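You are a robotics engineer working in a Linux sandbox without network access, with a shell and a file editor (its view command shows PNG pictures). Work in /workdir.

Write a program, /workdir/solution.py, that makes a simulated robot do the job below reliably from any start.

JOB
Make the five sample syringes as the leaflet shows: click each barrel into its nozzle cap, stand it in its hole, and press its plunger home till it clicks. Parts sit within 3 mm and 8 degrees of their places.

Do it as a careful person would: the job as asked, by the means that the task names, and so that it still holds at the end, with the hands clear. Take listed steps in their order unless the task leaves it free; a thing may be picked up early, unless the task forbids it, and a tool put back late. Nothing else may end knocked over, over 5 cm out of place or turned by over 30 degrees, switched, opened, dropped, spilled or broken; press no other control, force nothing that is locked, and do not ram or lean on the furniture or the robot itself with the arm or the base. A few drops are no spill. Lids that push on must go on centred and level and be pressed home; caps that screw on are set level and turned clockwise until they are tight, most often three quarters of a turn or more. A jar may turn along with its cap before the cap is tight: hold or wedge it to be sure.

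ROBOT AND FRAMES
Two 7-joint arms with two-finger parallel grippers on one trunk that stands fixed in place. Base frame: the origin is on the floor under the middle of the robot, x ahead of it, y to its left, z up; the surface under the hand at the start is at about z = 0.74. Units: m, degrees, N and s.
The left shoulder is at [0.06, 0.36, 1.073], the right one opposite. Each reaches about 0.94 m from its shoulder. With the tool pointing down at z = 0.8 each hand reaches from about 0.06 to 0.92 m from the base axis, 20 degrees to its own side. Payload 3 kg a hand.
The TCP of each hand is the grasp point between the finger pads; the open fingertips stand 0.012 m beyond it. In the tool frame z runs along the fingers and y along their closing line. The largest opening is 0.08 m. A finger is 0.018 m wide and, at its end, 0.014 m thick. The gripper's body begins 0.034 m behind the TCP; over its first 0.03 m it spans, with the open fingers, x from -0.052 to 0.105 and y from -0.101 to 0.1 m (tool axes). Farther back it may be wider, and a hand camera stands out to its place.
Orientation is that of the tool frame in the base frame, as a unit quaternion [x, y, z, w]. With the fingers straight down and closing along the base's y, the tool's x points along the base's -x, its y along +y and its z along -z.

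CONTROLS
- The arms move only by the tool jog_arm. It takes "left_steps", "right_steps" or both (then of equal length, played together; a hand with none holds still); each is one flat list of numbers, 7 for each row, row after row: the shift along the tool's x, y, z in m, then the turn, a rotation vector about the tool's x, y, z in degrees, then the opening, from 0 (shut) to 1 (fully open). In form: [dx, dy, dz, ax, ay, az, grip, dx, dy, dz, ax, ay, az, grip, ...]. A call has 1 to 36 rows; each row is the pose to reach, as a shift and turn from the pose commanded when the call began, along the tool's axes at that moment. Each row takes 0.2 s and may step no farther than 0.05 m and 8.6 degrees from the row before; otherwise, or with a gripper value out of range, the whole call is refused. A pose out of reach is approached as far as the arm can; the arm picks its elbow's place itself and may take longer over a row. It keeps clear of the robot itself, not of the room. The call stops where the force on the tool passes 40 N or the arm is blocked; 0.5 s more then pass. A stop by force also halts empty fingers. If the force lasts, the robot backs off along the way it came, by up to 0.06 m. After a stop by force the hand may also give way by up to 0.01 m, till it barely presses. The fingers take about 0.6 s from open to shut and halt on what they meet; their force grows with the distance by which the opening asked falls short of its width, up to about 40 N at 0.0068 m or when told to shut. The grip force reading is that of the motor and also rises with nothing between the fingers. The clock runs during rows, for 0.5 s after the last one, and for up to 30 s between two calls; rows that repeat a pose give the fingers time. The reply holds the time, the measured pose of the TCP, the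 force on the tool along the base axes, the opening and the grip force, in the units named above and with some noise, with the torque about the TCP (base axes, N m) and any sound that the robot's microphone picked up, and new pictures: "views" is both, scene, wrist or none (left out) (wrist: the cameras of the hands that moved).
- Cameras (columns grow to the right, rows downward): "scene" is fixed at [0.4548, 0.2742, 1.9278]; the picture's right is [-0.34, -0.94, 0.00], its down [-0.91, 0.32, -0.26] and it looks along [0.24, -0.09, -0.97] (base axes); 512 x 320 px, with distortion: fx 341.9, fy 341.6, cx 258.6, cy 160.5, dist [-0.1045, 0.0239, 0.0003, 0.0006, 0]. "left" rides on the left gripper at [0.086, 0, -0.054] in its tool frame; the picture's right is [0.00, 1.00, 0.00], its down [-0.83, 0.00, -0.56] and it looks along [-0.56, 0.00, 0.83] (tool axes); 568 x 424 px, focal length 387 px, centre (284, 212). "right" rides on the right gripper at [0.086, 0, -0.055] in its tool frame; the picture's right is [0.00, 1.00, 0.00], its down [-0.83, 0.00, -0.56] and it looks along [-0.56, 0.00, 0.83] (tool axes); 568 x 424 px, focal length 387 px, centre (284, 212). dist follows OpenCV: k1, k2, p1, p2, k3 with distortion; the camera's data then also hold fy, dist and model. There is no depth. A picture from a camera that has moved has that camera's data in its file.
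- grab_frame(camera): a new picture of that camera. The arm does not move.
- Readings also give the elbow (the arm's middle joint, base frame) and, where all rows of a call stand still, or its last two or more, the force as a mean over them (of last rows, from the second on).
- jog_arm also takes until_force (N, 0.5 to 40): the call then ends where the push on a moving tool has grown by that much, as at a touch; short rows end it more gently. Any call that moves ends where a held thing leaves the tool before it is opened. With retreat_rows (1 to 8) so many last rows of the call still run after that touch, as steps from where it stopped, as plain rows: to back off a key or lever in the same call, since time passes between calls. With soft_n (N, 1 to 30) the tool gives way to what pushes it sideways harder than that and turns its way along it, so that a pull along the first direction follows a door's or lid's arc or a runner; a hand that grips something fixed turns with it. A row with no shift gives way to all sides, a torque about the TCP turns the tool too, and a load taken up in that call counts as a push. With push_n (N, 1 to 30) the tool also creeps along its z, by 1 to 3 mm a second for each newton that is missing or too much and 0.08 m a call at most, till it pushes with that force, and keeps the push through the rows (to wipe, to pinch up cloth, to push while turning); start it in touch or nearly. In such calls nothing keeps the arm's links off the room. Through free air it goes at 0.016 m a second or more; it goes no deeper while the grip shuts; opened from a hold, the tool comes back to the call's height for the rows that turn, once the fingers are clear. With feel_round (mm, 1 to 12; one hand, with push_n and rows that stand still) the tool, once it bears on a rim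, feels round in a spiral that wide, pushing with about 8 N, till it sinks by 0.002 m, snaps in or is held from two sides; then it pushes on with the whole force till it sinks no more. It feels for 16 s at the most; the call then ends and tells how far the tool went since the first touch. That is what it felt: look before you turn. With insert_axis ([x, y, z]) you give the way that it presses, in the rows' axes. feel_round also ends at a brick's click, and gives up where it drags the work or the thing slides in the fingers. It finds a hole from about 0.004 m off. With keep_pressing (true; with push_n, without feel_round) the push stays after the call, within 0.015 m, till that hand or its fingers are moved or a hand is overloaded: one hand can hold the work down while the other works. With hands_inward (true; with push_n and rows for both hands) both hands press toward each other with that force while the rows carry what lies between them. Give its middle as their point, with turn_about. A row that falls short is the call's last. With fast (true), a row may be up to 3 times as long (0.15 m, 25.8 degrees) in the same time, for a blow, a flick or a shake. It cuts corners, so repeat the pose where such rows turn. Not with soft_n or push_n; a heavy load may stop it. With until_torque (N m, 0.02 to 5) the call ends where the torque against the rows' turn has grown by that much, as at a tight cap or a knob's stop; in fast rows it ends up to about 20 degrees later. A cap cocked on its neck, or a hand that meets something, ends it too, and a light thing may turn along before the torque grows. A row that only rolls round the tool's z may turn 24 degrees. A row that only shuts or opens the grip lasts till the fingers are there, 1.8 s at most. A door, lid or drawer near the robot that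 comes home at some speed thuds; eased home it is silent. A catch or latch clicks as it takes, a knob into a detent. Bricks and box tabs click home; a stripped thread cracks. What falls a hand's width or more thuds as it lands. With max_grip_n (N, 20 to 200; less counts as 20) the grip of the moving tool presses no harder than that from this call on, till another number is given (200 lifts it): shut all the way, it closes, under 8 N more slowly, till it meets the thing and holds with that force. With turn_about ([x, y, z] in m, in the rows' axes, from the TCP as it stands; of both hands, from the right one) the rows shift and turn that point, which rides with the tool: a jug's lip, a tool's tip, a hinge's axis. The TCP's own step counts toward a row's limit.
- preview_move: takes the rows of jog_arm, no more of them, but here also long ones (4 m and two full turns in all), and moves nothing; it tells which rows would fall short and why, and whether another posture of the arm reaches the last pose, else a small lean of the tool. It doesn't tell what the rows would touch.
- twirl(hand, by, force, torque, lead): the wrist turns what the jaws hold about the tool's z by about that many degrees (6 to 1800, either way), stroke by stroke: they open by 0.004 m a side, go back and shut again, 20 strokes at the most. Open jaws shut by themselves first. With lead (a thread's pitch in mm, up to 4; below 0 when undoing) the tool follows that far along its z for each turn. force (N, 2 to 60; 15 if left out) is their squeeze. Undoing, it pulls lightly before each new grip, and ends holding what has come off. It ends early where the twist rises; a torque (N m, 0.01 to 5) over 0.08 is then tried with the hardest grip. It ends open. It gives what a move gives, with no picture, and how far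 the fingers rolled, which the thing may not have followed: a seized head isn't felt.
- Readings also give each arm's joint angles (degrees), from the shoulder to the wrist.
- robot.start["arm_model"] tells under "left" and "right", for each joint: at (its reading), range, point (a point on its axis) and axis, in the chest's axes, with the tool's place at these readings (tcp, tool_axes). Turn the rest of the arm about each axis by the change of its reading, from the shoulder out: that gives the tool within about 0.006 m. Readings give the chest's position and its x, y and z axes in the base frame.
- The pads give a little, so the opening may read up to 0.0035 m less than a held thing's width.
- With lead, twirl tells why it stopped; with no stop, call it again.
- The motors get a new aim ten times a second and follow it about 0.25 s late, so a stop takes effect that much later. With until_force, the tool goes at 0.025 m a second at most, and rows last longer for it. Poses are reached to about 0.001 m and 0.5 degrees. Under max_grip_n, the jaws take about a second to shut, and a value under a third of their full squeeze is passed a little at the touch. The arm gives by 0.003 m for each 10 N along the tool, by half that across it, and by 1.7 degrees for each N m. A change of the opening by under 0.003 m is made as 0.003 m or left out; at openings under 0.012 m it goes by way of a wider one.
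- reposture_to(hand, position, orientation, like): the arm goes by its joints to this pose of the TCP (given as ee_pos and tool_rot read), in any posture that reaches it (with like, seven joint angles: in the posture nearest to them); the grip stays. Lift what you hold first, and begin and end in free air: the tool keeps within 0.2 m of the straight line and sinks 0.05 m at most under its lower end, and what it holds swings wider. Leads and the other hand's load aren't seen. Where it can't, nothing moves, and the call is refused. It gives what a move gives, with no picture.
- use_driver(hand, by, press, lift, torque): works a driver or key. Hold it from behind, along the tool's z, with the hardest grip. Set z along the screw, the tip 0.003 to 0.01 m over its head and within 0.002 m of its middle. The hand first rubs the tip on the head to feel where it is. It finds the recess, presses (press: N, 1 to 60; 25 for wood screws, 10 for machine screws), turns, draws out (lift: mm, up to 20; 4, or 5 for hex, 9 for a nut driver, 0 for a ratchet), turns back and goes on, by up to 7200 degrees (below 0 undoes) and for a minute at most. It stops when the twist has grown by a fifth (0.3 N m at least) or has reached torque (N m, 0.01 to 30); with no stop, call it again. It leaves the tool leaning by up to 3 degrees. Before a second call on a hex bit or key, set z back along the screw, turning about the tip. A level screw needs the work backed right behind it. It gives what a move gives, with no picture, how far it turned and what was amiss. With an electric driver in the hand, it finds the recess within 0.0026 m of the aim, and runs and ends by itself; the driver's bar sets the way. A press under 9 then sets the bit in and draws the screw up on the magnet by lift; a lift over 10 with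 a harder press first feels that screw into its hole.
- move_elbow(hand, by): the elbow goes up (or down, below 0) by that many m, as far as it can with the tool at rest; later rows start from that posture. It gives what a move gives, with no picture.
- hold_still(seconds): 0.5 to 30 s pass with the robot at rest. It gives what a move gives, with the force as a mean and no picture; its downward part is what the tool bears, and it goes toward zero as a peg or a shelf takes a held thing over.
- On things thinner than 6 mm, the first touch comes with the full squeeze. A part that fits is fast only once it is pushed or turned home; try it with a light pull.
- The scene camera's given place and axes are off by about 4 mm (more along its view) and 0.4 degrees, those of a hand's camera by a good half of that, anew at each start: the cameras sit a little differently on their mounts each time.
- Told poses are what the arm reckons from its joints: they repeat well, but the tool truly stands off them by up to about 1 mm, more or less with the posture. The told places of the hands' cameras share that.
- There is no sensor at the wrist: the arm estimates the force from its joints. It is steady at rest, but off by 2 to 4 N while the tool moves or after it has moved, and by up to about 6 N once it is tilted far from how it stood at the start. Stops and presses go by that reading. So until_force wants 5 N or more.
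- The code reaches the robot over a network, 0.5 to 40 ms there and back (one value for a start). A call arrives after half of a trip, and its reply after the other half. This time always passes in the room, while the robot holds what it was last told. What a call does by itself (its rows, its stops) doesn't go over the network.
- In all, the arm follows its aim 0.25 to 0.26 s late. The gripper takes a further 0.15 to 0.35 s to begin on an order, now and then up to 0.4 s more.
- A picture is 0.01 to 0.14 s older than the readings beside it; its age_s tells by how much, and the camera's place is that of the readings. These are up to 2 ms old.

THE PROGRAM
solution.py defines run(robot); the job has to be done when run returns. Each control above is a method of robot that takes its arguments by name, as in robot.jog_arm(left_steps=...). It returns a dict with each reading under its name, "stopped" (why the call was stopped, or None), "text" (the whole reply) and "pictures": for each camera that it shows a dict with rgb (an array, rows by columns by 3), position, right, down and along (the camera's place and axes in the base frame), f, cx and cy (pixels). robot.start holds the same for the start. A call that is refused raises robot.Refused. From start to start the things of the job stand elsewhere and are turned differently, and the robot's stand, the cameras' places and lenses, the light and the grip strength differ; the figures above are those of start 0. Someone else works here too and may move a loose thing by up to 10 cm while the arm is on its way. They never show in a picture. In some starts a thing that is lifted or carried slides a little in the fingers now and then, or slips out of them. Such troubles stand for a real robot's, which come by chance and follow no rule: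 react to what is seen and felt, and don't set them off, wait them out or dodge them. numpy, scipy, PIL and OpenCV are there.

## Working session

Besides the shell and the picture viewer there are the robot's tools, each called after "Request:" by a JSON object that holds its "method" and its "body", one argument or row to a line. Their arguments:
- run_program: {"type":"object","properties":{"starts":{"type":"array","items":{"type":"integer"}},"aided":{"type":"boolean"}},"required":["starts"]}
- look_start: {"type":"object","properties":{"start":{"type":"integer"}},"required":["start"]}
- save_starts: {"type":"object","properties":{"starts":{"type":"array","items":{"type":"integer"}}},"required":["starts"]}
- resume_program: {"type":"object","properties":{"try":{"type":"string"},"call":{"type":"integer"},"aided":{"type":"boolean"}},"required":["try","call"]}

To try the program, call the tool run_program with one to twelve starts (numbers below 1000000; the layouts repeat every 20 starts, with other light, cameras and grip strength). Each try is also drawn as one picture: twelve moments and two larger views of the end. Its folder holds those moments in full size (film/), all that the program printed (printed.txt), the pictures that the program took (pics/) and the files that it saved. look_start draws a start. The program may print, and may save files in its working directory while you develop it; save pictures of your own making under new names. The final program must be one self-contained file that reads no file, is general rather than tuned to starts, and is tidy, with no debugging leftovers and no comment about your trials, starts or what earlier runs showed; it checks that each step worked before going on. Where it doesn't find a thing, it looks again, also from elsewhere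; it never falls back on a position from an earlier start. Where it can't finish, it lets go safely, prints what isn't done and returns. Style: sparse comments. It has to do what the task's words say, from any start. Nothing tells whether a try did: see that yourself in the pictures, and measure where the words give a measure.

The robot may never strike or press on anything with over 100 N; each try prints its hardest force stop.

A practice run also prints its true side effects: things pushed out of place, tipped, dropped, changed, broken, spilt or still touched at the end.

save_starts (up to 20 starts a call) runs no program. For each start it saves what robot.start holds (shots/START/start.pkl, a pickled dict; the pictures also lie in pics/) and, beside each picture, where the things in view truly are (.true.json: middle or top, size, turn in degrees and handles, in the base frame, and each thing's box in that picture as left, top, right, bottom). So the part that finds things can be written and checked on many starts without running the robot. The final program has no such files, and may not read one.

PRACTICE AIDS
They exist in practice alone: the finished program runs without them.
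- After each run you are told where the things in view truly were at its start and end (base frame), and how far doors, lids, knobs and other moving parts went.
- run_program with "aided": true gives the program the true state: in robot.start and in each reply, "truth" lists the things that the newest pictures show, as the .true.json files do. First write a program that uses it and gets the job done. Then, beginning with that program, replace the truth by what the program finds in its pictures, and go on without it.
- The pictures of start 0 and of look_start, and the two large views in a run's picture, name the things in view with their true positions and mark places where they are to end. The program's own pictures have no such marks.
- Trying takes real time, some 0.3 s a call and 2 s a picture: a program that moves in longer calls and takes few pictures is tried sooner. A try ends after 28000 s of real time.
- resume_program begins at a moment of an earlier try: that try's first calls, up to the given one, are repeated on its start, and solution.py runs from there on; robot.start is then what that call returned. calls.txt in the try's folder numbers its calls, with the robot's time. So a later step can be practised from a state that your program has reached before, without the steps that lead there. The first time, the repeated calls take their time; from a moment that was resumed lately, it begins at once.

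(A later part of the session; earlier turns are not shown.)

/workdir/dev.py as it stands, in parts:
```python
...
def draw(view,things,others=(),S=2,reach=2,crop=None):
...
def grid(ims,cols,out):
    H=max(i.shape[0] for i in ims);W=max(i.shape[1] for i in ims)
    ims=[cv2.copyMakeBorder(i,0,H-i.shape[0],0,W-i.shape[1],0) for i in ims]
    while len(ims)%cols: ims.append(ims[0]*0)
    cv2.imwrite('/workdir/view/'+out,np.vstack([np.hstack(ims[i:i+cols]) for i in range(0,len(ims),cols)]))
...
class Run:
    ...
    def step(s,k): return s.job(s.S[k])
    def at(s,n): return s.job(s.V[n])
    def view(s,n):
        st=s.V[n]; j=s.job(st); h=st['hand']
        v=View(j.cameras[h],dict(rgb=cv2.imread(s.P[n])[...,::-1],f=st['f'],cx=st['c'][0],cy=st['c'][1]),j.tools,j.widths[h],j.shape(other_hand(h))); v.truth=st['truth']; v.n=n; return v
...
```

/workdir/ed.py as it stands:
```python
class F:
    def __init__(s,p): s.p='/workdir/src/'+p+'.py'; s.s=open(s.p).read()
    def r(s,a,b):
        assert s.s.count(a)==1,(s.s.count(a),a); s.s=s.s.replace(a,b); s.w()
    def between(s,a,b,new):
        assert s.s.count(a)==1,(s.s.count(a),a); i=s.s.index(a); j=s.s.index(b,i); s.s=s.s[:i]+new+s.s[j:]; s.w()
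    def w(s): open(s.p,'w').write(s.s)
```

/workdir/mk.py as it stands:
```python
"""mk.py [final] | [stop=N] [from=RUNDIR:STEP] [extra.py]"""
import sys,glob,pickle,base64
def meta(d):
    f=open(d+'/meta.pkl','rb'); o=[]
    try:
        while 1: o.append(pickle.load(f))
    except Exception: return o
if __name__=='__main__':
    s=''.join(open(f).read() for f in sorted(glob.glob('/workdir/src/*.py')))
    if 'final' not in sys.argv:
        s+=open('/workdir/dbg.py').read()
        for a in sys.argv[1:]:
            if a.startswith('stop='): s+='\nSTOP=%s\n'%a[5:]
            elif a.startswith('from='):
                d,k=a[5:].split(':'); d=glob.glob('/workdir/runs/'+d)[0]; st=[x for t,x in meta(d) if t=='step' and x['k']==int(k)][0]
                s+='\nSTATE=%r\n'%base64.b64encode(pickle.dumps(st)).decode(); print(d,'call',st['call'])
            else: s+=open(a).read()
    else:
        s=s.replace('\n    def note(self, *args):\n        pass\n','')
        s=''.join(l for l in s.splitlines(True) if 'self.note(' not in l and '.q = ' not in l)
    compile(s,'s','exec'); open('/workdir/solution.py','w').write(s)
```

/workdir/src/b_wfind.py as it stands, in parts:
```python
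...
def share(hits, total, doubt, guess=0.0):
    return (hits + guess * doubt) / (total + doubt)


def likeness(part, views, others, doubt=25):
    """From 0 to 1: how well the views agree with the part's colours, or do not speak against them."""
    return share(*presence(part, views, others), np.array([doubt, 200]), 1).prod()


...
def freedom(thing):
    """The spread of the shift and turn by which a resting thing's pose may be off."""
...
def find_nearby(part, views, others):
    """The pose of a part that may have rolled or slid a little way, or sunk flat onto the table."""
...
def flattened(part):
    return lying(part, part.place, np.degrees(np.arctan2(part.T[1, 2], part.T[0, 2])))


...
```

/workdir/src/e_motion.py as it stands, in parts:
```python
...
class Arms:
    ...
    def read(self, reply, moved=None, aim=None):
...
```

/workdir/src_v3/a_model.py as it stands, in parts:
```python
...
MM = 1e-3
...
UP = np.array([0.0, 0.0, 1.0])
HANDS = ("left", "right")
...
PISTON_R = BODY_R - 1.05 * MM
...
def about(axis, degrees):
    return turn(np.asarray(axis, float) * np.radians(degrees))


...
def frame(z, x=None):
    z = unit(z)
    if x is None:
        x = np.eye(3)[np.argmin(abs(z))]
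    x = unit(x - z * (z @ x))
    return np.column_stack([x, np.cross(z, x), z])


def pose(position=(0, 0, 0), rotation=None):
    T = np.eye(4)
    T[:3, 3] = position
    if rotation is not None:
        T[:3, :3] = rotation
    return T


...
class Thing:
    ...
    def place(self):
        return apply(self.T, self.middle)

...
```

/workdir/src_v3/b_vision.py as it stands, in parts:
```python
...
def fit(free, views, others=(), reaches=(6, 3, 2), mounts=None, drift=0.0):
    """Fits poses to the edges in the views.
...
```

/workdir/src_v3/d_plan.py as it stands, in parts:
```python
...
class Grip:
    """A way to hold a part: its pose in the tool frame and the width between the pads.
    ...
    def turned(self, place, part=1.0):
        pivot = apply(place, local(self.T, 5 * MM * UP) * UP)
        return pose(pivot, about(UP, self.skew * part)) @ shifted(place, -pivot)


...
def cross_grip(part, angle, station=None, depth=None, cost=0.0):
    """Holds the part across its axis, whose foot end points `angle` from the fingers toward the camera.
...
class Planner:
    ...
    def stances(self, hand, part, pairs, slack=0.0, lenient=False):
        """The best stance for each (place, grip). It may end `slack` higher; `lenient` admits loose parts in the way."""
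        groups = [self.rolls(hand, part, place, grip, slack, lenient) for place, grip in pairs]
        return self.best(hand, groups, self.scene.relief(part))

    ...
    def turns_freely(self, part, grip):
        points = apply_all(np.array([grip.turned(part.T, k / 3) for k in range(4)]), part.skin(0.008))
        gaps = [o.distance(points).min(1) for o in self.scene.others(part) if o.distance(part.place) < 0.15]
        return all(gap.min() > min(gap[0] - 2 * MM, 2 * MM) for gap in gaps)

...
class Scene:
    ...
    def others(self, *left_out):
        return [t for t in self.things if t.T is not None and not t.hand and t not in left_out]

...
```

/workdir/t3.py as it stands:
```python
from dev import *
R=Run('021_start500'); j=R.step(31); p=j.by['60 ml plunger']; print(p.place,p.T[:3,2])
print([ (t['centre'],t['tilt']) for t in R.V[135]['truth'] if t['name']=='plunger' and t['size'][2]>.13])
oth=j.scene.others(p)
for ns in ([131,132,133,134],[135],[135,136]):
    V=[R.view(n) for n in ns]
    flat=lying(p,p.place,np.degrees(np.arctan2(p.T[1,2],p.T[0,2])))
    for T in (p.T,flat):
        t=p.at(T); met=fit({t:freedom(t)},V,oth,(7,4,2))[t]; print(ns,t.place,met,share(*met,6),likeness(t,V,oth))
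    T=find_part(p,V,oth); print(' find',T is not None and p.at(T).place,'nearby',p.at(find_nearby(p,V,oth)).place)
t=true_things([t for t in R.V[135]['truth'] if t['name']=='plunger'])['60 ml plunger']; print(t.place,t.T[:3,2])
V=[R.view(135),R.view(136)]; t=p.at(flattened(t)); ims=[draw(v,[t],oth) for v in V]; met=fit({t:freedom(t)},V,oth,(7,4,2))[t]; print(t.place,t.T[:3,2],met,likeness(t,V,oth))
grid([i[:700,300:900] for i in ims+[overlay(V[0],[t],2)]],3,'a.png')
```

```bash
cd /workdir && cat src/f_job.py
```

```text
# A row of a sweep over the table: its x from the rack's, and the azimuth and elevation of its views.
OVERHEAD = ((-0.12, 0, 80), (0.06, 205, 88))
OBLIQUE = ((-0.07, 0, 52), (-0.04, 70, 60), (-0.04, -70, 60))
ALL_ROUND = range(0, 360, 20)
SLIDES = (0, 4, -4, 9, -9, 15, -15)
IN_HAND = np.array([3 * MM, 0.4 * MM, 3 * MM, 0.006, 0.06, 0.006])
MAX_STEPS = 160
MAX_SETBACKS = 12


class Job(Arms):
    def __init__(self, robot):
        super().__init__(robot)
        self.grip = self.destination = self.current = self.attempt = None
        self.setbacks = np.zeros(5)
        self.fumbles = 0
        self.inserted = set()

    # Finding things

    def sweep(self, rows, columns):
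        rack = self.scene.rack.T
        middle = np.array([0.75, 0]) if rack is None else rack[:2, 3]
        views = []
        for hand in HANDS:
            own = [y for y in columns if (y > middle[1] / 2) == (hand == "left")]
            if own:
                self.park(other_hand(hand))
            for k, (ahead, azimuth, elevation) in enumerate(rows):
                for y in own[::-1] if k % 2 else own:
                    views += self.look(hand, self.viewpoints(hand, [[middle[0] + ahead, y, TABLE_Z]], (0.4, 0.45, 0.5),
                                                             azimuth + np.array([0, 20, -25, 45]), elevation + np.array([0, 12])))
        return views

    def survey(self):
        """Finds the rack, looks over the table around it and calibrates the cameras on what is fixed in shape."""
        scene, inner, views = self.scene, spaced(-0.24, 0.24, 0.17), []
        for rows in (OVERHEAD, OBLIQUE):
            if scene.rack.T is None:
                views += self.sweep(rows, inner)
                scene.rack.T = find_fixture(scene.rack, views, [])
        if scene.rack.T is None:
            raise Setback("the rack was not found")
        right, left = scene.rack.T[1, 3] + TABLE_SPAN[:, 1] + [0.09, -0.09]
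        views += self.sweep(OVERHEAD, [*spaced(right, inner[0], 0.17)[:-1], *spaced(inner[-1], left, 0.17)[1:]])
        self.locate([t for t in scene.missing if t.boxes], views)
        for _ in range(2):
            fit({t: [3 * MM, 3 * MM, 0, 0, 0, 0.02] for t in scene.known if t.holes}, views, scene.known, (6, 3, 2),
                mounts=[2 * MM] * 3 + [0.005] * 3, drift=0.3 * MM)
        self.locate(scene.missing, views)
        self.search([(OBLIQUE, spaced(right, left, 0.23))], views)

    def locate(self, things, views):
        scene = self.scene
        for thing in things:
            if thing.boxes:
                thing.T = find_fixture(thing, views, scene.others())
            else:
                seats = [shifted(scene.goal(thing)[0], rise * MM * UP) for rise in (0, 16)] if thing in self.inserted else []
                thing.T = find_part(thing, views, scene.others(), seats)
        for barrel in scene.barrels:
            cap = scene.cap_for(barrel)
            if cap and {barrel, cap} <= set(scene.others()) and np.linalg.norm(local(barrel.T, cap.place) - cap.middle + CAPPED * UP) < 5 * MM:
                scene.join(barrel, cap)

    def search(self, sweeps, views=()):
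        """Sweeps till nothing is missing; gives up on what is still not found after the last sweep."""
        scene, views = self.scene, list(views)
        for rows, columns in sweeps:
            if scene.missing:
                fresh = self.sweep(rows, columns)
                views += fresh
                self.drop_absent(fresh)
                self.locate(scene.missing, views)
        for thing in scene.missing:
            print(f"The {thing} was not found.")
            scene.things.remove(thing)
            if thing.rods:
                self.setbacks[thing.size] = MAX_SETBACKS
        scene.unexplored = []

    def find_missing(self):
        right, left = self.scene.rack.T[1, 3] + TABLE_SPAN[:, 1] + [0.09, -0.09]
        near = sorted({np.clip(0.08 * round(zone.place[1] / 0.08) + side, right, left) for zone in self.scene.unexplored for side in (-0.08, 0.08)})
        self.search([(OVERHEAD, near), (OBLIQUE, near), (OVERHEAD, spaced(right, left, 0.17)), (OBLIQUE, spaced(right, left, 0.23))])

    def drop_absent(self, views, also=()):
        """Forgets the poses of the movable things that the views do not show where they were; returns those things."""
        scene, gone = self.scene, []
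        for thing in scene.others(scene.rack):
            near = [v for v in views if thing.distance(v.eye) < 0.47 or thing in also]
            if thing.rods and ((scene.fitted(thing) and thing not in also) or likeness(thing, near, scene.known) > 0.3):
                continue
            trial, others = thing.at(thing.T), [t for t in scene.known if t is not thing]
            met = fit({trial: freedom(thing)}, near, others, (5, 2), drift=0.5 * MM)[trial]
            if share(*met, 4 if thing.rods else 15, 1) < (0.5 if thing.rods else 0.25):
                gone.append(thing)
        for thing in gone:
            scene.lose(thing)
        return gone

    def review(self, views, part):
        """Corrects the poses of a part and the things around it, and makes sure that nothing in view has moved."""
        scene = self.scene
        part.T = find_nearby(part, views, scene.others(part))
        near = [t for t in scene.others() if t.distance(part.place) < 0.08 and t.kind != "leaflet"]
        fit({t: freedom(t) for t in near}, views, scene.known, (7, 4, 2))
        part.T = settle(part)
        gone = self.drop_absent(views)
        if gone:
            raise Setback(f"the {gone[0]} is not where it was")

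    def inspect(self, thing, hand):
        self.park(other_hand(hand))
        points = apply(thing.T, UP * np.linspace(thing.foot, thing.top, 7)[:, None])
        elevations = (60, 75, 45) if thing.T[2, 2] > 0.9 else (85, 72, 58)
        views = self.look(hand, self.viewpoints(hand, points, (0.25, 0.31, 0.38), ALL_ROUND, elevations, [thing]))
        self.review(views, thing)
        if thing.kind == "cap":
            self.check_bore(thing, hand, views)
        return views

    def check_bore(self, cap, hand, views):
        """Makes sure which end of a cap is the open one."""
        if abs(cap.T[2, 2]) < 0.5:
            along = np.degrees(np.arctan2(cap.T[1, 2], cap.T[0, 2])) + np.array([0, 180, 20, 200, -20, 160, 35, -35])
            views = self.look(hand, self.viewpoints(hand, [cap.place], (0.22, 0.28, 0.35), along, (35, 45, 55), [cap]))
        if bore_votes(cap, views, self.scene.others(cap)) < -0.2:
            cap.T = settle(cap.at(cap.T @ END_FOR_END))
            raise Setback(f"the {cap} is the other way round")

    def fit_hold(self, part, views, tilts, slides):
        """Fits the held part's pose from several swings and slides in the fingers; tells if one of them matched."""
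        others, results = self.scene.others(), []
        centred = pose(part.T[:3, 3] * [1, 0, 1] - 4 * MM * UP, frame(part.T[:3, 2] * [1, 0, 1]))
        for tilt, slide in itertools.product(tilts, slides):
            trial = part.at(pose(4 * MM * UP, about([0, 1, 0], tilt)) @ centred @ pose(slide * MM * UP))
            trial.hand = part.hand
            if not results or likeness(trial, views, others, 400) > 0.25:
                met = fit({trial: IN_HAND}, views, others, (10, 5, 2), drift=[1 * MM * (v.hand != part.hand) for v in views])[trial]
                results.append((share(*met, 8) * (0.6 + 0.4 * likeness(trial, views, others, 400)) + 0.1 * (not results), trial.T))
        quality, T = max(results, key=lambda r: r[0])
        self.note('hold', part, T, quality)
        if quality > 0.33:
            part.T = T
        return quality > 0.33

    def check_hold(self, part):
        """Finds how the part sits in the fingers; tells if it has slid or swung there."""
        if self.grip.endwise or part.kind == "cap":
            return False
        hand, watcher, before = part.hand, other_hand(part.hand), part.T
        views = [self.picture(hand)]
        if not self.fit_hold(part, views, [0], [0]):
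            grasp, side = self.tools[hand][:3, 3], self.tools[hand][:3, 1]
            options = self.viewpoints(watcher, grasp - UP * np.linspace(0.01, 0.06, 6)[:, None], (0.3, 0.38, 0.46, 0.55), ALL_ROUND, (25, 12, 40), [part])
            views += self.look(watcher, sorted(options, key=lambda o: o[0] - 4 * abs((o[1] @ CAMERA)[:3, 2] @ side)))
            if not self.fit_hold(part, views, sorted(range(-112, 113, 7), key=abs), (0, -7, 7)):
                self.fumbles += 1
                if self.fumbles < 3:
                    raise Setback(f"the {part} is not seen in the fingers")
        return np.linalg.norm(part.T[:3, 3] - before[:3, 3]) > 0.012

    # Handling parts

    def take(self, part, pick):
        hand, grip, cap = pick.hand, pick.grip, self.scene.cap_for(part)
        if cap and self.destination is None:
            self.inspect(cap, hand)
        views = self.inspect(part, hand)
        for final in (False, True):
            pick = self.planner.stances(hand, part, [(part.T, grip)])[0]
            if not pick:
                raise Setback(f"there is no room to grip the {part}")
            self.attempt = pick.T
            self.hover(pick)
            if not final:
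                self.review(views + [self.picture(hand)], part)
        self.open_to(hand, min(self.widest(pick.T, pick.opening, part, 3), pick.opening + 0.012))
        bottom, force = (shifted(pick.T, -1.5 * MM * UP), 5) if grip.pinch else (pick.T, 8)
        left = self.lower(hand, bottom, force, 3 * MM)
        if grip.pinch and grip.skew and left < 0.01:
            self.open_to(hand, 5 * MM)
            left = self.lower(hand, bottom, force, 3 * MM)
        if left < (5 if grip.pinch else 3) * MM:
            self.open_to(hand, 0)
        if not max(grip.width - 5 * MM, 1 * MM) < self.widths[hand] < grip.width + 3 * MM:
            self.release(part, pick, part.T)
            raise Setback(f"the fingers did not close on the {part}")
        part.T, part.hand, self.grip, self.fumbles = grip.T, hand, grip, 0
        self.rise(hand)

    def held_grip(self, part):
        return Grip(part.T, self.grip.width, rest=part.T @ np.linalg.inv(self.grip.T) @ self.grip.rest)

    def release(self, part, stance, T):
        """Opens as wide as there is room, so that no flange or disc stays hooked on a finger, and lifts the hand."""
        hand = stance.hand
        part.T, part.hand = T, None
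        self.open_to(hand, min(self.widest(self.tools[hand], stance.opening, part), stance.opening + 0.016 * (not stance.grip.pinch)))
        self.rise(hand)
        self.open_to(hand, self.widest(self.tools[hand], self.openings[hand], None, 3))

    def put_down(self, part):
        """Sets the held part at its destination or, failing that, on any free spot."""
        hand, place = part.hand, self.destination if self.fumbles < 2 else None
        self.check_hold(part)
        grip = self.held_grip(part)
        put = None if place is None else self.planner.put_stances(hand, part, [(place, grip)])[0]
        tipped = [grip.tipping(48 if grip.angle > -15 else -68)] * (-68 < grip.angle < 48 and not grip.endwise)
        for upright, tried in [(True, grip)] * (part.kind != "barrel") + [(False, g) for g in [grip] + tipped]:
            if not put:
                place = self.planner.relocation(part, [Stance(hand, tried, self.tools[hand], 0, 0, 0, False)], upright)[2]
                put = None if place is None else self.planner.put_stances(hand, part, [(place, tried)])[0]
        if not put:
            raise Setback(f"there is no room to put the {part} down")
        self.attempt = put.T
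        self.hover(put)
        if self.check_hold(part):
            raise Setback(f"the {part} has shifted in the fingers")
        if self.lower(hand, shifted(put.T, -0.5 * MM * UP), 6, 4 * MM) > 6 * MM and self.fumbles < 5:
            raise Setback(f"the {part} met something on its way down")
        self.release(part, put, place)
        self.inspect(part, hand)

    def watch(self, part, target, mouth, own):
        """Views by the free hand that, with the holding hand's own, show the part's foot over the mouth from two sides."""
        def side(eye):
            return unit(np.cross(UP, eye - mouth))[:2] / np.linalg.norm(eye - mouth)

        def blur(*eyes):
            sides = np.array([side(eye) for eye in eyes])
            return 4 / np.sqrt(np.linalg.eigvalsh(sides.T @ sides)[0] + 0.05)

        watcher = other_hand(part.hand)
        points = mouth + UP * np.linspace(-0.02 * (target.kind != "rack") + 0.002, 0.035, 8)[:, None]
        options = self.viewpoints(watcher, points, (0.2, 0.25, 0.31, 0.38, 0.46), range(0, 360, 15), (22, 12, 34, 46), [part, target])[:150]
        eyes = [(T @ CAMERA)[:3, 3] for _, T, _ in options]
        choices = [(options[a][0] + options[b][0] + 1 + blur(eyes[a], eyes[b]), a, b) for a, b in itertools.combinations(range(len(options)), 2) if a < 25]
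        if own.shows(own.project(mouth - 0.008 * UP), 10):
            choices += [(2 * options[a][0] + blur(eyes[a], own.eye), a) for a in range(len(options))]
        views = []
        for k in min(choices, default=[0])[1:]:
            views += self.look(watcher, sorted(options, key=lambda o: 0.02 * o[0] + np.linalg.norm(o[1] - options[k][1])))
        return views

    def upright(self, part, origin):
        """The tool pose nearest the present one that holds the part upright with its origin at that point."""
        R = swing(part.world(self.tools)[:3, 2], UP) @ self.tools[part.hand][:3, :3]
        return pose(origin - R @ part.T[:3, 3], R)

    def line_up(self, part, stance, target, mouth):
        """Brings the held part's foot upright just over the mouth, a point in the target's frame."""
        def over(gap):
            return self.upright(part, apply(target.T, mouth) + (gap - part.foot) * UP)

        hand, scene = part.hand, self.scene
        self.attempt = stance.T
        self.hover(stance)
        if self.check_hold(part):
            raise Setback(f"the {part} has shifted in the fingers")
        loose = {"cap": [2 * MM, 2 * MM, 1 * MM, 0, 0, 0], "rack": [1 * MM] * 3 + [0, 0, 0.003], "barrel": [1 * MM] * 3 + [0.012, 0.012, 0]}
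        for _ in range(3):
            if self.lower(hand, over(0.01)) > 4 * MM:
                raise Setback(f"the {part} met something above the {target}")
            own = self.picture(hand)
            views = [own] + self.watch(part, target, apply(target.T, mouth), own)
            before = over(0)
            if not self.fit_hold(part, views, [0], SLIDES):
                raise Setback(f"the {part} is not seen over the {target}")
            fit({part: IN_HAND, target: loose[target.kind]}, views, scene.known, (7, 4, 2, 2), drift=[1 * MM * (v.hand != hand) for v in views])
            self.note('line', part, target, {}, views, before, over(0))
            if target in self.drop_absent(views, [target]):
                raise Setback(f"the {target} is not where it was")
            if np.linalg.norm((over(0) - before)[:3, 3]) < 4 * MM:
                break
        for tolerance in (0.45, 0.5, 0.6, 0.7, 0.8):
            self.jog(hand, over(5.5 * MM), step=0.004)
            self.jog(hand, over(1.8 * MM), step=0.002, hold=1)
            if np.linalg.norm(part.world(self.tools)[:2, 3] - apply(target.T, mouth)[:2]) < tolerance * MM:
                break
        self.note('aligned', part, target, mouth)

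    def ease_in(self, hand, T):
        """Lowers a held part into a hole, trying a little to each side where it catches; returns the height that is left."""
        left = self.lower(hand, T, 11, 3 * MM)
        for azimuth in (180, 270, 90, 0):
            if left > 3 * MM:
                aside = shifted(T, 1.2 * MM * heading(azimuth))
                self.jog(hand, shifted(aside, (left + 3 * MM) * UP), step=0.002)
                left = self.lower(hand, aside, 11, 3 * MM)
        return left

    def push(self, hand, depth, force):
        """Pushes straight down till that force is met, by about `depth` at most; tells if something clicked."""
        reply = self.nudge(hand, -(depth + force * 0.9 * MM) * UP, step=0.0015, until_force=force)
        heard = [reply.get("heard"), self.wait().get("heard")]
        self.note('push', reply, 0, force)
        clicked = any(word in str(sound) for sound in heard for word in ("snap", "click"))
        if not (clicked or reply["stopped"]):
            raise Setback("the push met no resistance")
        return clicked

    def click(self, barrel, cap):
        hand, scene = barrel.hand, self.scene
        stance = None if cap.T is None else self.planner.click_stances(hand, barrel, cap, [(cap.T, self.held_grip(barrel))])[0]
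        if not stance:
            return self.put_down(barrel)
        self.line_up(barrel, stance, cap, CAP_L * UP)
        if self.lower(hand, self.level(hand, cap.T[2, 3] + CAP_L - 3.5 * MM - barrel.world(self.tools)[2, 3]), 6) > 2.2 * MM:
            raise Setback(f"the nozzle of the {barrel} met the rim of its cap")
        clicked = self.push(hand, 0.01, 22) or self.push(hand, 0.005, 32)
        self.rise(hand)
        worn, watcher, views = cap.at(barrel.world(self.tools) @ pose(-CAPPED * UP)), other_hand(hand), []
        for elevations in ((25, 40), (10,)):
            views += self.look(watcher, self.viewpoints(watcher, [worn.place], (0.25, 0.32, 0.4, 0.5), ALL_ROUND, elevations, [barrel]))
            if share(*presence(worn, views, [barrel, *scene.others(cap)])[:, 0], 20, clicked) > (0.3 if clicked else 0.6):
                scene.join(barrel, cap)
                self.fumbles = 0
                return
        raise Setback(f"the {cap} did not stay on the nozzle")

    def insert(self, part):
        """Stands a capped barrel in the rack, or slides a plunger into its barrel."""
        hand, scene = part.hand, self.scene
        goal, slack = scene.goal(part)
        stance = self.planner.stances(hand, part, [(goal, self.held_grip(part))], slack)[0]
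        target = scene.rack if part.kind == "barrel" else scene.barrels[part.size]
        if not stance or (part.kind == "plunger" and not scene.fitted(target)):
            return self.put_down(part)
        early = (stance.T @ part.T)[2, 3] - goal[2, 3]
        self.line_up(part, stance, target, [0, (2 - part.size) * PITCH, RACK_H] if part.kind == "barrel" else BARREL_L[part.size] * UP)
        goal = scene.goal(part)[0]
        left = self.ease_in(hand, self.level(hand, goal[2, 3] + early - part.world(self.tools)[2, 3]))
        self.note('inserted', part, left, early)
        if left > 3 * MM and left + early > scene.leeway(part):
            raise Setback(f"the {part} did not go into the {target}")
        self.inserted.add(part)
        self.release(part, stance, goal if part.kind == "barrel" else shifted(goal, max(left + early, 0) * UP))
        if part.kind == "barrel":
            self.check_standing([part], other_hand(hand))

    def press(self, plunger):
        stances = self.planner.press_stances(plunger)
        if not stances:
            raise Setback(f"there is no room to press the {plunger}")
        stance = min(stances, key=lambda s: s.cost + np.linalg.norm(self.tools[s.hand][:3, 3] - s.T[:3, 3]) * 3)
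        hand, self.attempt = stance.hand, stance.T
        self.hover(stance)
        self.open_to(hand, 0)
        if self.widths[hand] > 2 * MM:
            self.open_to(hand, WIDE)
            raise Setback("the fingers are not empty")
        if self.lower(hand, shifted(stance.T, 3 * MM * UP), 11) > 3 * MM:
            raise Setback(f"the {plunger} does not slide down")
        clicked = self.push(hand, 0.004, 22) or self.push(hand, 0.002, 32)
        home = abs(self.tools[hand][2, 3] - stance.T[2, 3]) < 2.5 * MM
        self.note('pressed', plunger, clicked, self.tools[hand][2, 3] - stance.T[2, 3])
        plunger.T = self.scene.goal(plunger)[0]
        self.rise(hand)
        if not (clicked or home):
            self.scene.lose(plunger)
            raise Setback(f"the {plunger} did not click home")
        self.scene.pressed.add(plunger)

    def check_standing(self, parts, hand):
        """Makes sure by sight that the parts stand in the rack at their right heights."""
        scene = self.scene
        points = [apply(p.T, (p.top - drop) * UP) for p in parts for drop in (0, 0.01, 0.02)]
        distances, azimuths = 0.2 + 0.015 * len(parts) + np.array([0.03, 0.1, 0.18]), (0, -20, 20, -40, 40) if len(parts) > 1 else ALL_ROUND
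        views = self.look(hand, self.viewpoints(hand, points, distances, azimuths, (25, 38, 50), parts))
        fit({p: [1 * MM, 1 * MM, 2 * MM, 0, 0, 0] for p in parts}, views, scene.known, (6, 3, 2), drift=0.5 * MM)
        self.note('standing', parts, dict.fromkeys(parts, ''))
        if self.drop_absent(views, parts) or not all(scene.fitted(p) for p in parts):
            raise Setback("something is not where it should be")

    # The order of the work

    def start_on(self, parts):
        """Takes up one of the parts, or something that has to be moved for it."""
        choice = self.planner.choose(parts, self.current)
        if not choice:
            self.current = parts[0]
            self.inspect(parts[0], "left" if parts[0].place[1] > 0 else "right")
            self.setbacks[parts[0].size] += 4
            raise Setback(f"there is no way to take the {parts[0]}")
        self.current, thing, pick, self.destination = choice
        self.setbacks[self.current.size] += 0.5 * (self.destination is not None)
        self.note('plan', (pick.cost, *choice[1:]))
        self.take(thing, pick)

    def step(self):
        """Does the next thing that is due; returns True when there is none."""
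        scene, held = self.scene, self.scene.held
        barrels, plungers = ([p for p in parts if self.setbacks[p.size] < MAX_SETBACKS] for parts in (scene.barrels, scene.plungers))
        if held and (self.destination is not None or self.fumbles >= 3):
            self.put_down(held)
        elif held:
            self.click(held, scene.cap_for(held)) if scene.cap_for(held) else self.insert(held)
        elif scene.missing:
            self.find_missing()
        elif not all(map(scene.fitted, barrels)):
            self.start_on([b for b in barrels if not scene.fitted(b)])
        elif any(scene.fitted(p) and p not in scene.pressed for p in plungers):
            self.current = next(p for p in plungers if scene.fitted(p) and p not in scene.pressed)
            self.press(self.current)
        elif not all(map(scene.fitted, plungers)):
            self.start_on([p for p in plungers if not scene.fitted(p)])
        else:
            if barrels:
                self.park("right")
                self.check_standing(barrels + plungers, "left")
            return True
        return False

    def work(self):
        self.survey()
        for _ in range(MAX_STEPS):
            self.attempt = None
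            try:
                if self.step():
                    return
            except (Setback, self.robot.Refused) as setback:
                print(f"Trying again: {setback}.")
                self.fumbles += 1
                if self.current:
                    self.setbacks[self.current.size] += 1
                if self.attempt is not None:
                    self.planner.failures.append(self.attempt)

    def finish(self):
        scene = self.scene
        for hand in HANDS:
            try:
                if scene.held and scene.held.hand == hand:
                    self.lower(hand, shifted(self.tools[hand], (TABLE_Z - self.tools[hand][2, 3]) * UP), 6)
                    scene.held.T, scene.held.hand = scene.held.world(self.tools), None
                    self.open_to(hand, self.widths[hand] + 0.02)
                self.park(hand)
            except (Setback, self.robot.Refused) as setback:
                print(f"The {hand} arm stays where it is: {setback}.")
        unfinished = [SIZES[b.size] for b, p in zip(scene.barrels, scene.plungers) if not (scene.fitted(b) and scene.fitted(p) and p in scene.pressed)]
        print(f"Not done: the {', '.join(unfinished)} syringe." if unfinished else "All five syringes are made.")

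    def note(self, *args):
        pass


def run(robot):
    job = Job(robot)
    try:
        job.work()
    except (Setback, robot.Refused) as setback:
        print(f"Giving up: {setback}.")
    job.finish()
```

```bash
cd /workdir && export OMP_NUM_THREADS=1 && cp -r src src_v4 && cat > t3b.py <<'E'
from dev import *
R=Run('021_start500'); j=R.step(31); p=j.by['60 ml plunger']; print(p.place,p.T[:3,2])
print([ t for t in R.V[135]['truth'] if t['name']=='plunger' and max(t['size'])>.13])
oth=j.scene.others(p)
rev=p.at(p.T@pose(2*p.middle,about([1,0,0],180)))
for ns in ([131,132,133,134],[135],[135,136]):
    V=[R.view(n) for n in ns]
    for nm,T in (('as is',p.T),('flat',flattened(p)),('rev',rev.T),('revflat',flattened(rev))):
        t=p.at(T); t.T=find_nearby(t,V,oth); met=fit({t:freedom(t)},V,oth,(7,4,2))[t]; print(ns,nm,t.place.round(4),t.T[:3,2].round(2),met.round(1),round(share(*met,6),2),round(likeness(t,V,oth),2))
V=[R.view(135),R.view(136)]
grid([draw(v,[p],oth) for v in V]+[draw(v,[t],oth) for v in V],2,'a.png')
E
python t3b.py
```

```text
[ 0.708 -0.195  0.767] [ 0.395  0.918 -0.024]
[{'name': 'plunger', 'centre': [0.713, -0.197, 0.756], 'size': [0.037, 0.037, 0.137], 'yaw': -17.0, 'tilt': 88, 'foot_top_z': [0.729, 0.783]}]
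[131, 132, 133, 134] as is [ 0.708 -0.195  0.767] [ 0.4   0.92 -0.02] [32. 85.] 0.35 0.74
[131, 132, 133, 134] flat [ 0.709 -0.197  0.756] [0.36 0.93 0.03] [19.7 88. ] 0.21 0.7
[131, 132, 133, 134] rev [ 0.712 -0.199  0.756] [-0.37 -0.93  0.03] [61.9 95. ] 0.61 0.87
[131, 132, 133, 134] revflat [ 0.712 -0.199  0.756] [-0.37 -0.93  0.03] [61.2 95. ] 0.61 0.86
[135] as is [ 0.709 -0.199  0.765] [ 0.36  0.93 -0.02] [22. 45.] 0.43 0.59
[135] flat [ 0.708 -0.197  0.756] [0.38 0.93 0.03] [14.5 44. ] 0.29 0.65
[135] rev [ 0.712 -0.199  0.756] [-0.37 -0.93  0.03] [29.8 48. ] 0.55 0.88
[135] revflat [ 0.712 -0.199  0.756] [-0.37 -0.93  0.03] [29.3 48. ] 0.54 0.87
[135, 136] as is [ 0.709 -0.195  0.766] [0.36 0.93 0.  ] [24.3 97. ] 0.24 0.52
[135, 136] flat [ 0.709 -0.196  0.756] [0.37 0.93 0.03] [19.7 93. ] 0.2 0.59
[135, 136] rev [ 0.712 -0.198  0.756] [-0.37 -0.93  0.03] [ 67.1 104. ] 0.61 0.87
[135, 136] revflat [ 0.712 -0.198  0.756] [-0.37 -0.93  0.03] [ 67.1 104. ] 0.61 0.87
```

View /workdir/view/a.png

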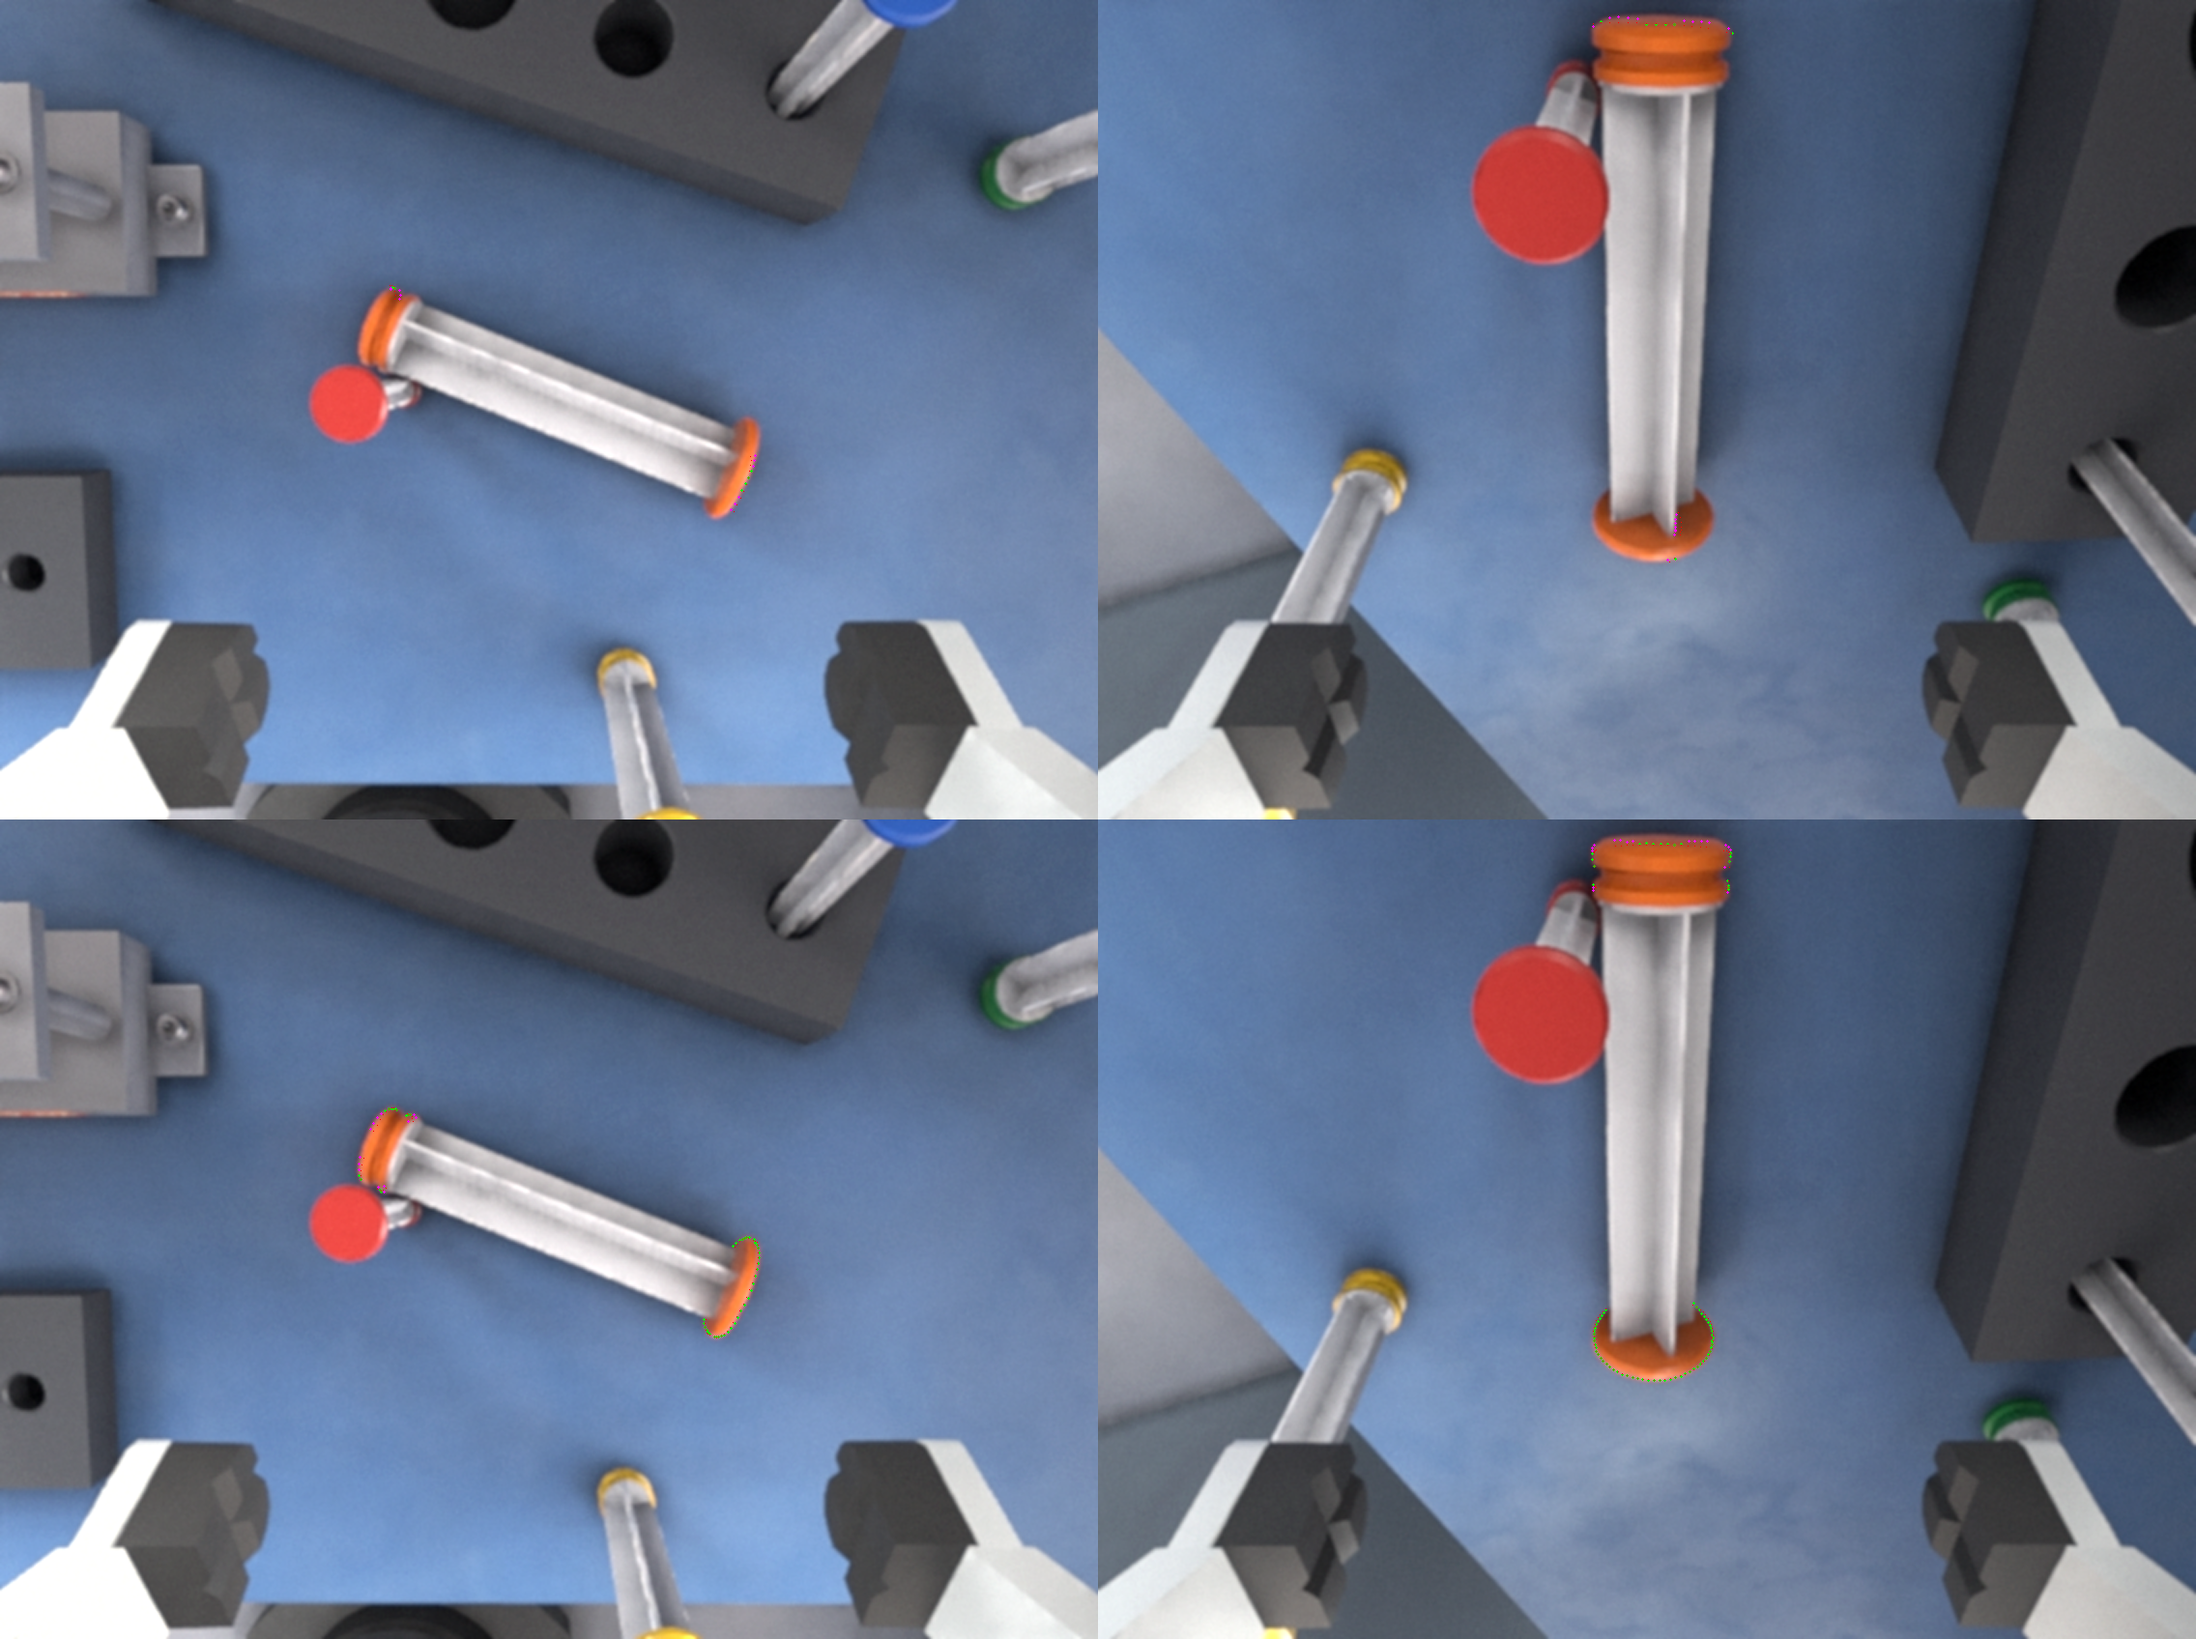

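```bash
cd /workdir && export OMP_NUM_THREADS=1 && python - <<'E'
from ed import F
f=F('b_wfind')
f.r('''    """The pose of a part that may have rolled or slid a little way, or sunk flat onto the table."""''',
    '''    """The pose of a part that may have rolled or slid a little way, sunk flat, or be lying the other way round."""''')
f.r('''    propped = abs(part.T[2, 2]) < 0.5 and part.place[2] > part.at(flattened(part)).place[2] + 1 * MM
    for T in [part.T] + [flattened(part)] * bool(propped):
''','''    poses = [part.T]
    if abs(part.T[2, 2]) < 0.5 and part.place[2] > part.at(flattened(part)).place[2] + 1 * MM:
        poses.append(flattened(part))
    if abs(part.T[2, 2]) < 0.5 and part.kind == "plunger":
        poses += [T @ pose(2 * part.middle, about([1, 0, 0], 180)) for T in poses]
        poses[-1] = flattened(part.at(poses[-1]))
    for T in poses:
''')
E
python t3.py | grep find; cat t2.py; python t2.py
```

```text
 find [ 0.708 -0.195  0.767] nearby [ 0.712 -0.199  0.756]
 find False nearby [ 0.712 -0.198  0.756]
 find [ 0.712 -0.198  0.76 ] nearby [ 0.712 -0.198  0.756]
from dev import *
o=[]
for n,name in(('021_start512','20 ml plunger'),('021_start515','30 ml plunger'),('021_start509','20 ml plunger'),('021_start503','20 ml plunger')):
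    R=Run(n); L=open(R.d+'/log.txt').read().split('STEP ')
    k=int([b for b in L if 'no way to take the '+name in b][0].split()[0]); j=R.step(k); p=j.by[name]; print(n,k,p.place,p.T[:3,2],[(s.hand,round(s.cost,1),round(s.grip.angle),s.grip.skew) for s in j.planner.picks(p)][:5])
    o.append(topview(j.scene.known,p.place))
grid(o,4,'a.png')
021_start512 48 [ 0.784 -0.035  0.752] [ 0.268 -0.963  0.038] []
021_start515 43 [ 0.912 -0.212  0.754] [-0.8    0.599  0.036] []
021_start509 56 [ 0.995 -0.353  0.752] [0.974 0.224 0.037] []
021_start503 47 [0.604 0.117 0.767] [-0.997 -0.082  0.005] []
```

View /workdir/view/a.png

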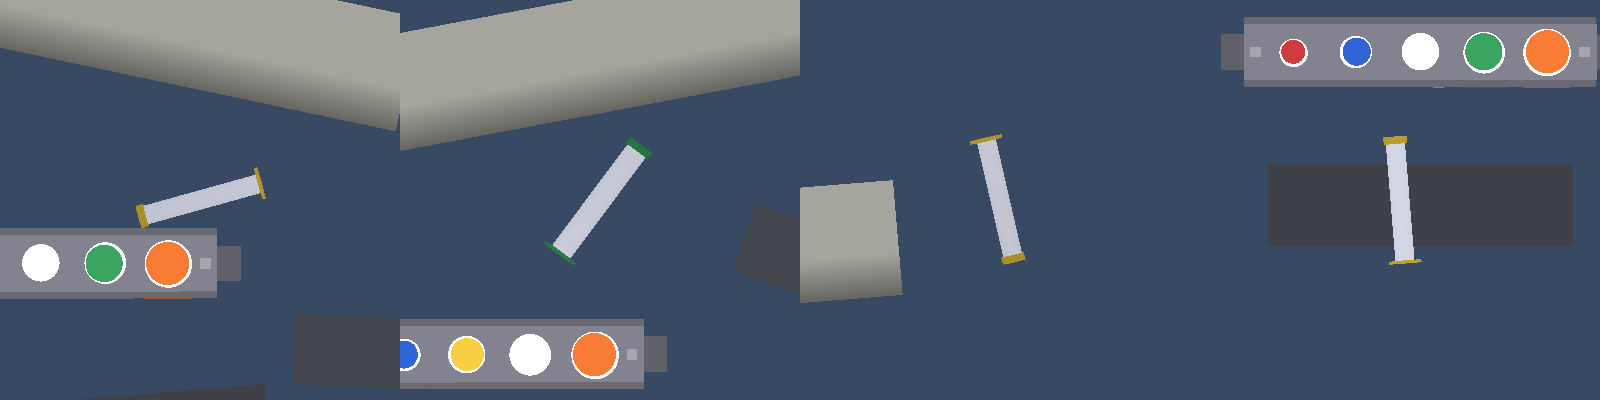

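```bash
cd /workdir && export OMP_NUM_THREADS=1 && python - <<'E'
from ed import F
f=F('b_wfind')
f.r('''        poses += [T @ pose(2 * part.middle, about([1, 0, 0], 180)) for T in poses]
        poses[-1] = flattened(part.at(poses[-1]))
''','''        turned = part.at(part.T @ pose(2 * part.middle, about([1, 0, 0], 180)))
        poses += [flattened(turned), turned.T][:len(poses)]
''')
E
cat > t2b.py <<'E'
from dev import *
import time
for n,name in(('021_start512','20 ml plunger'),('021_start515','30 ml plunger'),('021_start509','20 ml plunger'),('021_start503','20 ml plunger')):
    R=Run(n); L=open(R.d+'/log.txt').read().split('STEP ')
    k=int([b for b in L if 'no way to take the '+name in b][0].split()[0]); j=R.step(k); p=j.by[name]; print(n,k,p.place,p.T[:3,2])
    ends = [np.array([0, side, 0.0]) for side in (1, -1)]
    sets={'pinch':[Grip(pose((12.4 * MM + 0.9*PISTON_R[p.size]) * UP - end * (p.top - 1.3 * MM), frame(end)), 2.8 * MM, 1.3) for end in ends],
     'shallow':[cross_grip(p,side*a,s*p.top,7*MM) for side in (1,-1) for a in (60,90,120) for s in (.2,.55,.8)],
     'ends':[cross_grip(p,side*a,s*p.top) for side in (1,-1) for a in range(34,147,8) for s in (.2,.55,.8)]}
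    for nm,G in sets.items():
        G=[Grip(g.T,g.width,g.cost+abs(k)/14,k) for g in G for k in range(-42,43,14)]
        t=time.time();F=[s for h in HANDS for s in j.planner.stances(h,p,[(p.T,g) for g in G],lenient=True) if s and (not s.grip.skew or j.planner.turns_freely(p,s.grip))]
        F.sort(key=lambda s:s.cost+s.grip.cost); print('  ',nm,len(F),[(s.hand,round(float(s.cost),1),round(s.grip.angle),s.grip.skew) for s in F[:4]],round(time.time()-t,1))
E
python t2b.py; python t3.py | grep find
```

```text
021_start512 48 [ 0.784 -0.035  0.752] [ 0.268 -0.963  0.038]
   pinch 3 [('right', 1.2, -180, -14), ('right', 1.3, -180, -28), ('right', 5.7, -180, -42)] 0.4
   shallow 1 [('right', 5.8, -90, 0)] 0.7
   ends 0 [] 3.3
021_start515 43 [ 0.912 -0.212  0.754] [-0.8    0.599  0.036]
   pinch 0 [] 0.3
   shallow 0 [] 0.3
   ends 0 [] 1.1
021_start509 56 [ 0.995 -0.353  0.752] [0.974 0.224 0.037]
   pinch 0 [] 0.1
   shallow 0 [] 0.1
   ends 0 [] 0.4
021_start503 47 [0.604 0.117 0.767] [-0.997 -0.082  0.005]
   pinch 20 [('right', 0.2, -180, 0), ('left', 0.2, -180, 0), ('left', 0.3, -180, 0), ('right', 0.5, -180, 0)] 0.9
   shallow 74 [('left', 2.3, -90, 0), ('left', 2.3, -90, 0), ('right', 2.3, -90, 0), ('right', 2.3, -90, 0)] 1.3
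   ends 34 [('left', 2.7, -74, -28), ('left', 2.7, -66, -28), ('right', 2.7, 58, -28), ('right', 2.7, 50, -28)] 4.5
 find [ 0.708 -0.195  0.767] nearby [ 0.712 -0.199  0.756]
 find False nearby [ 0.712 -0.198  0.756]
 find [ 0.712 -0.198  0.76 ] nearby [ 0.712 -0.198  0.756]
```

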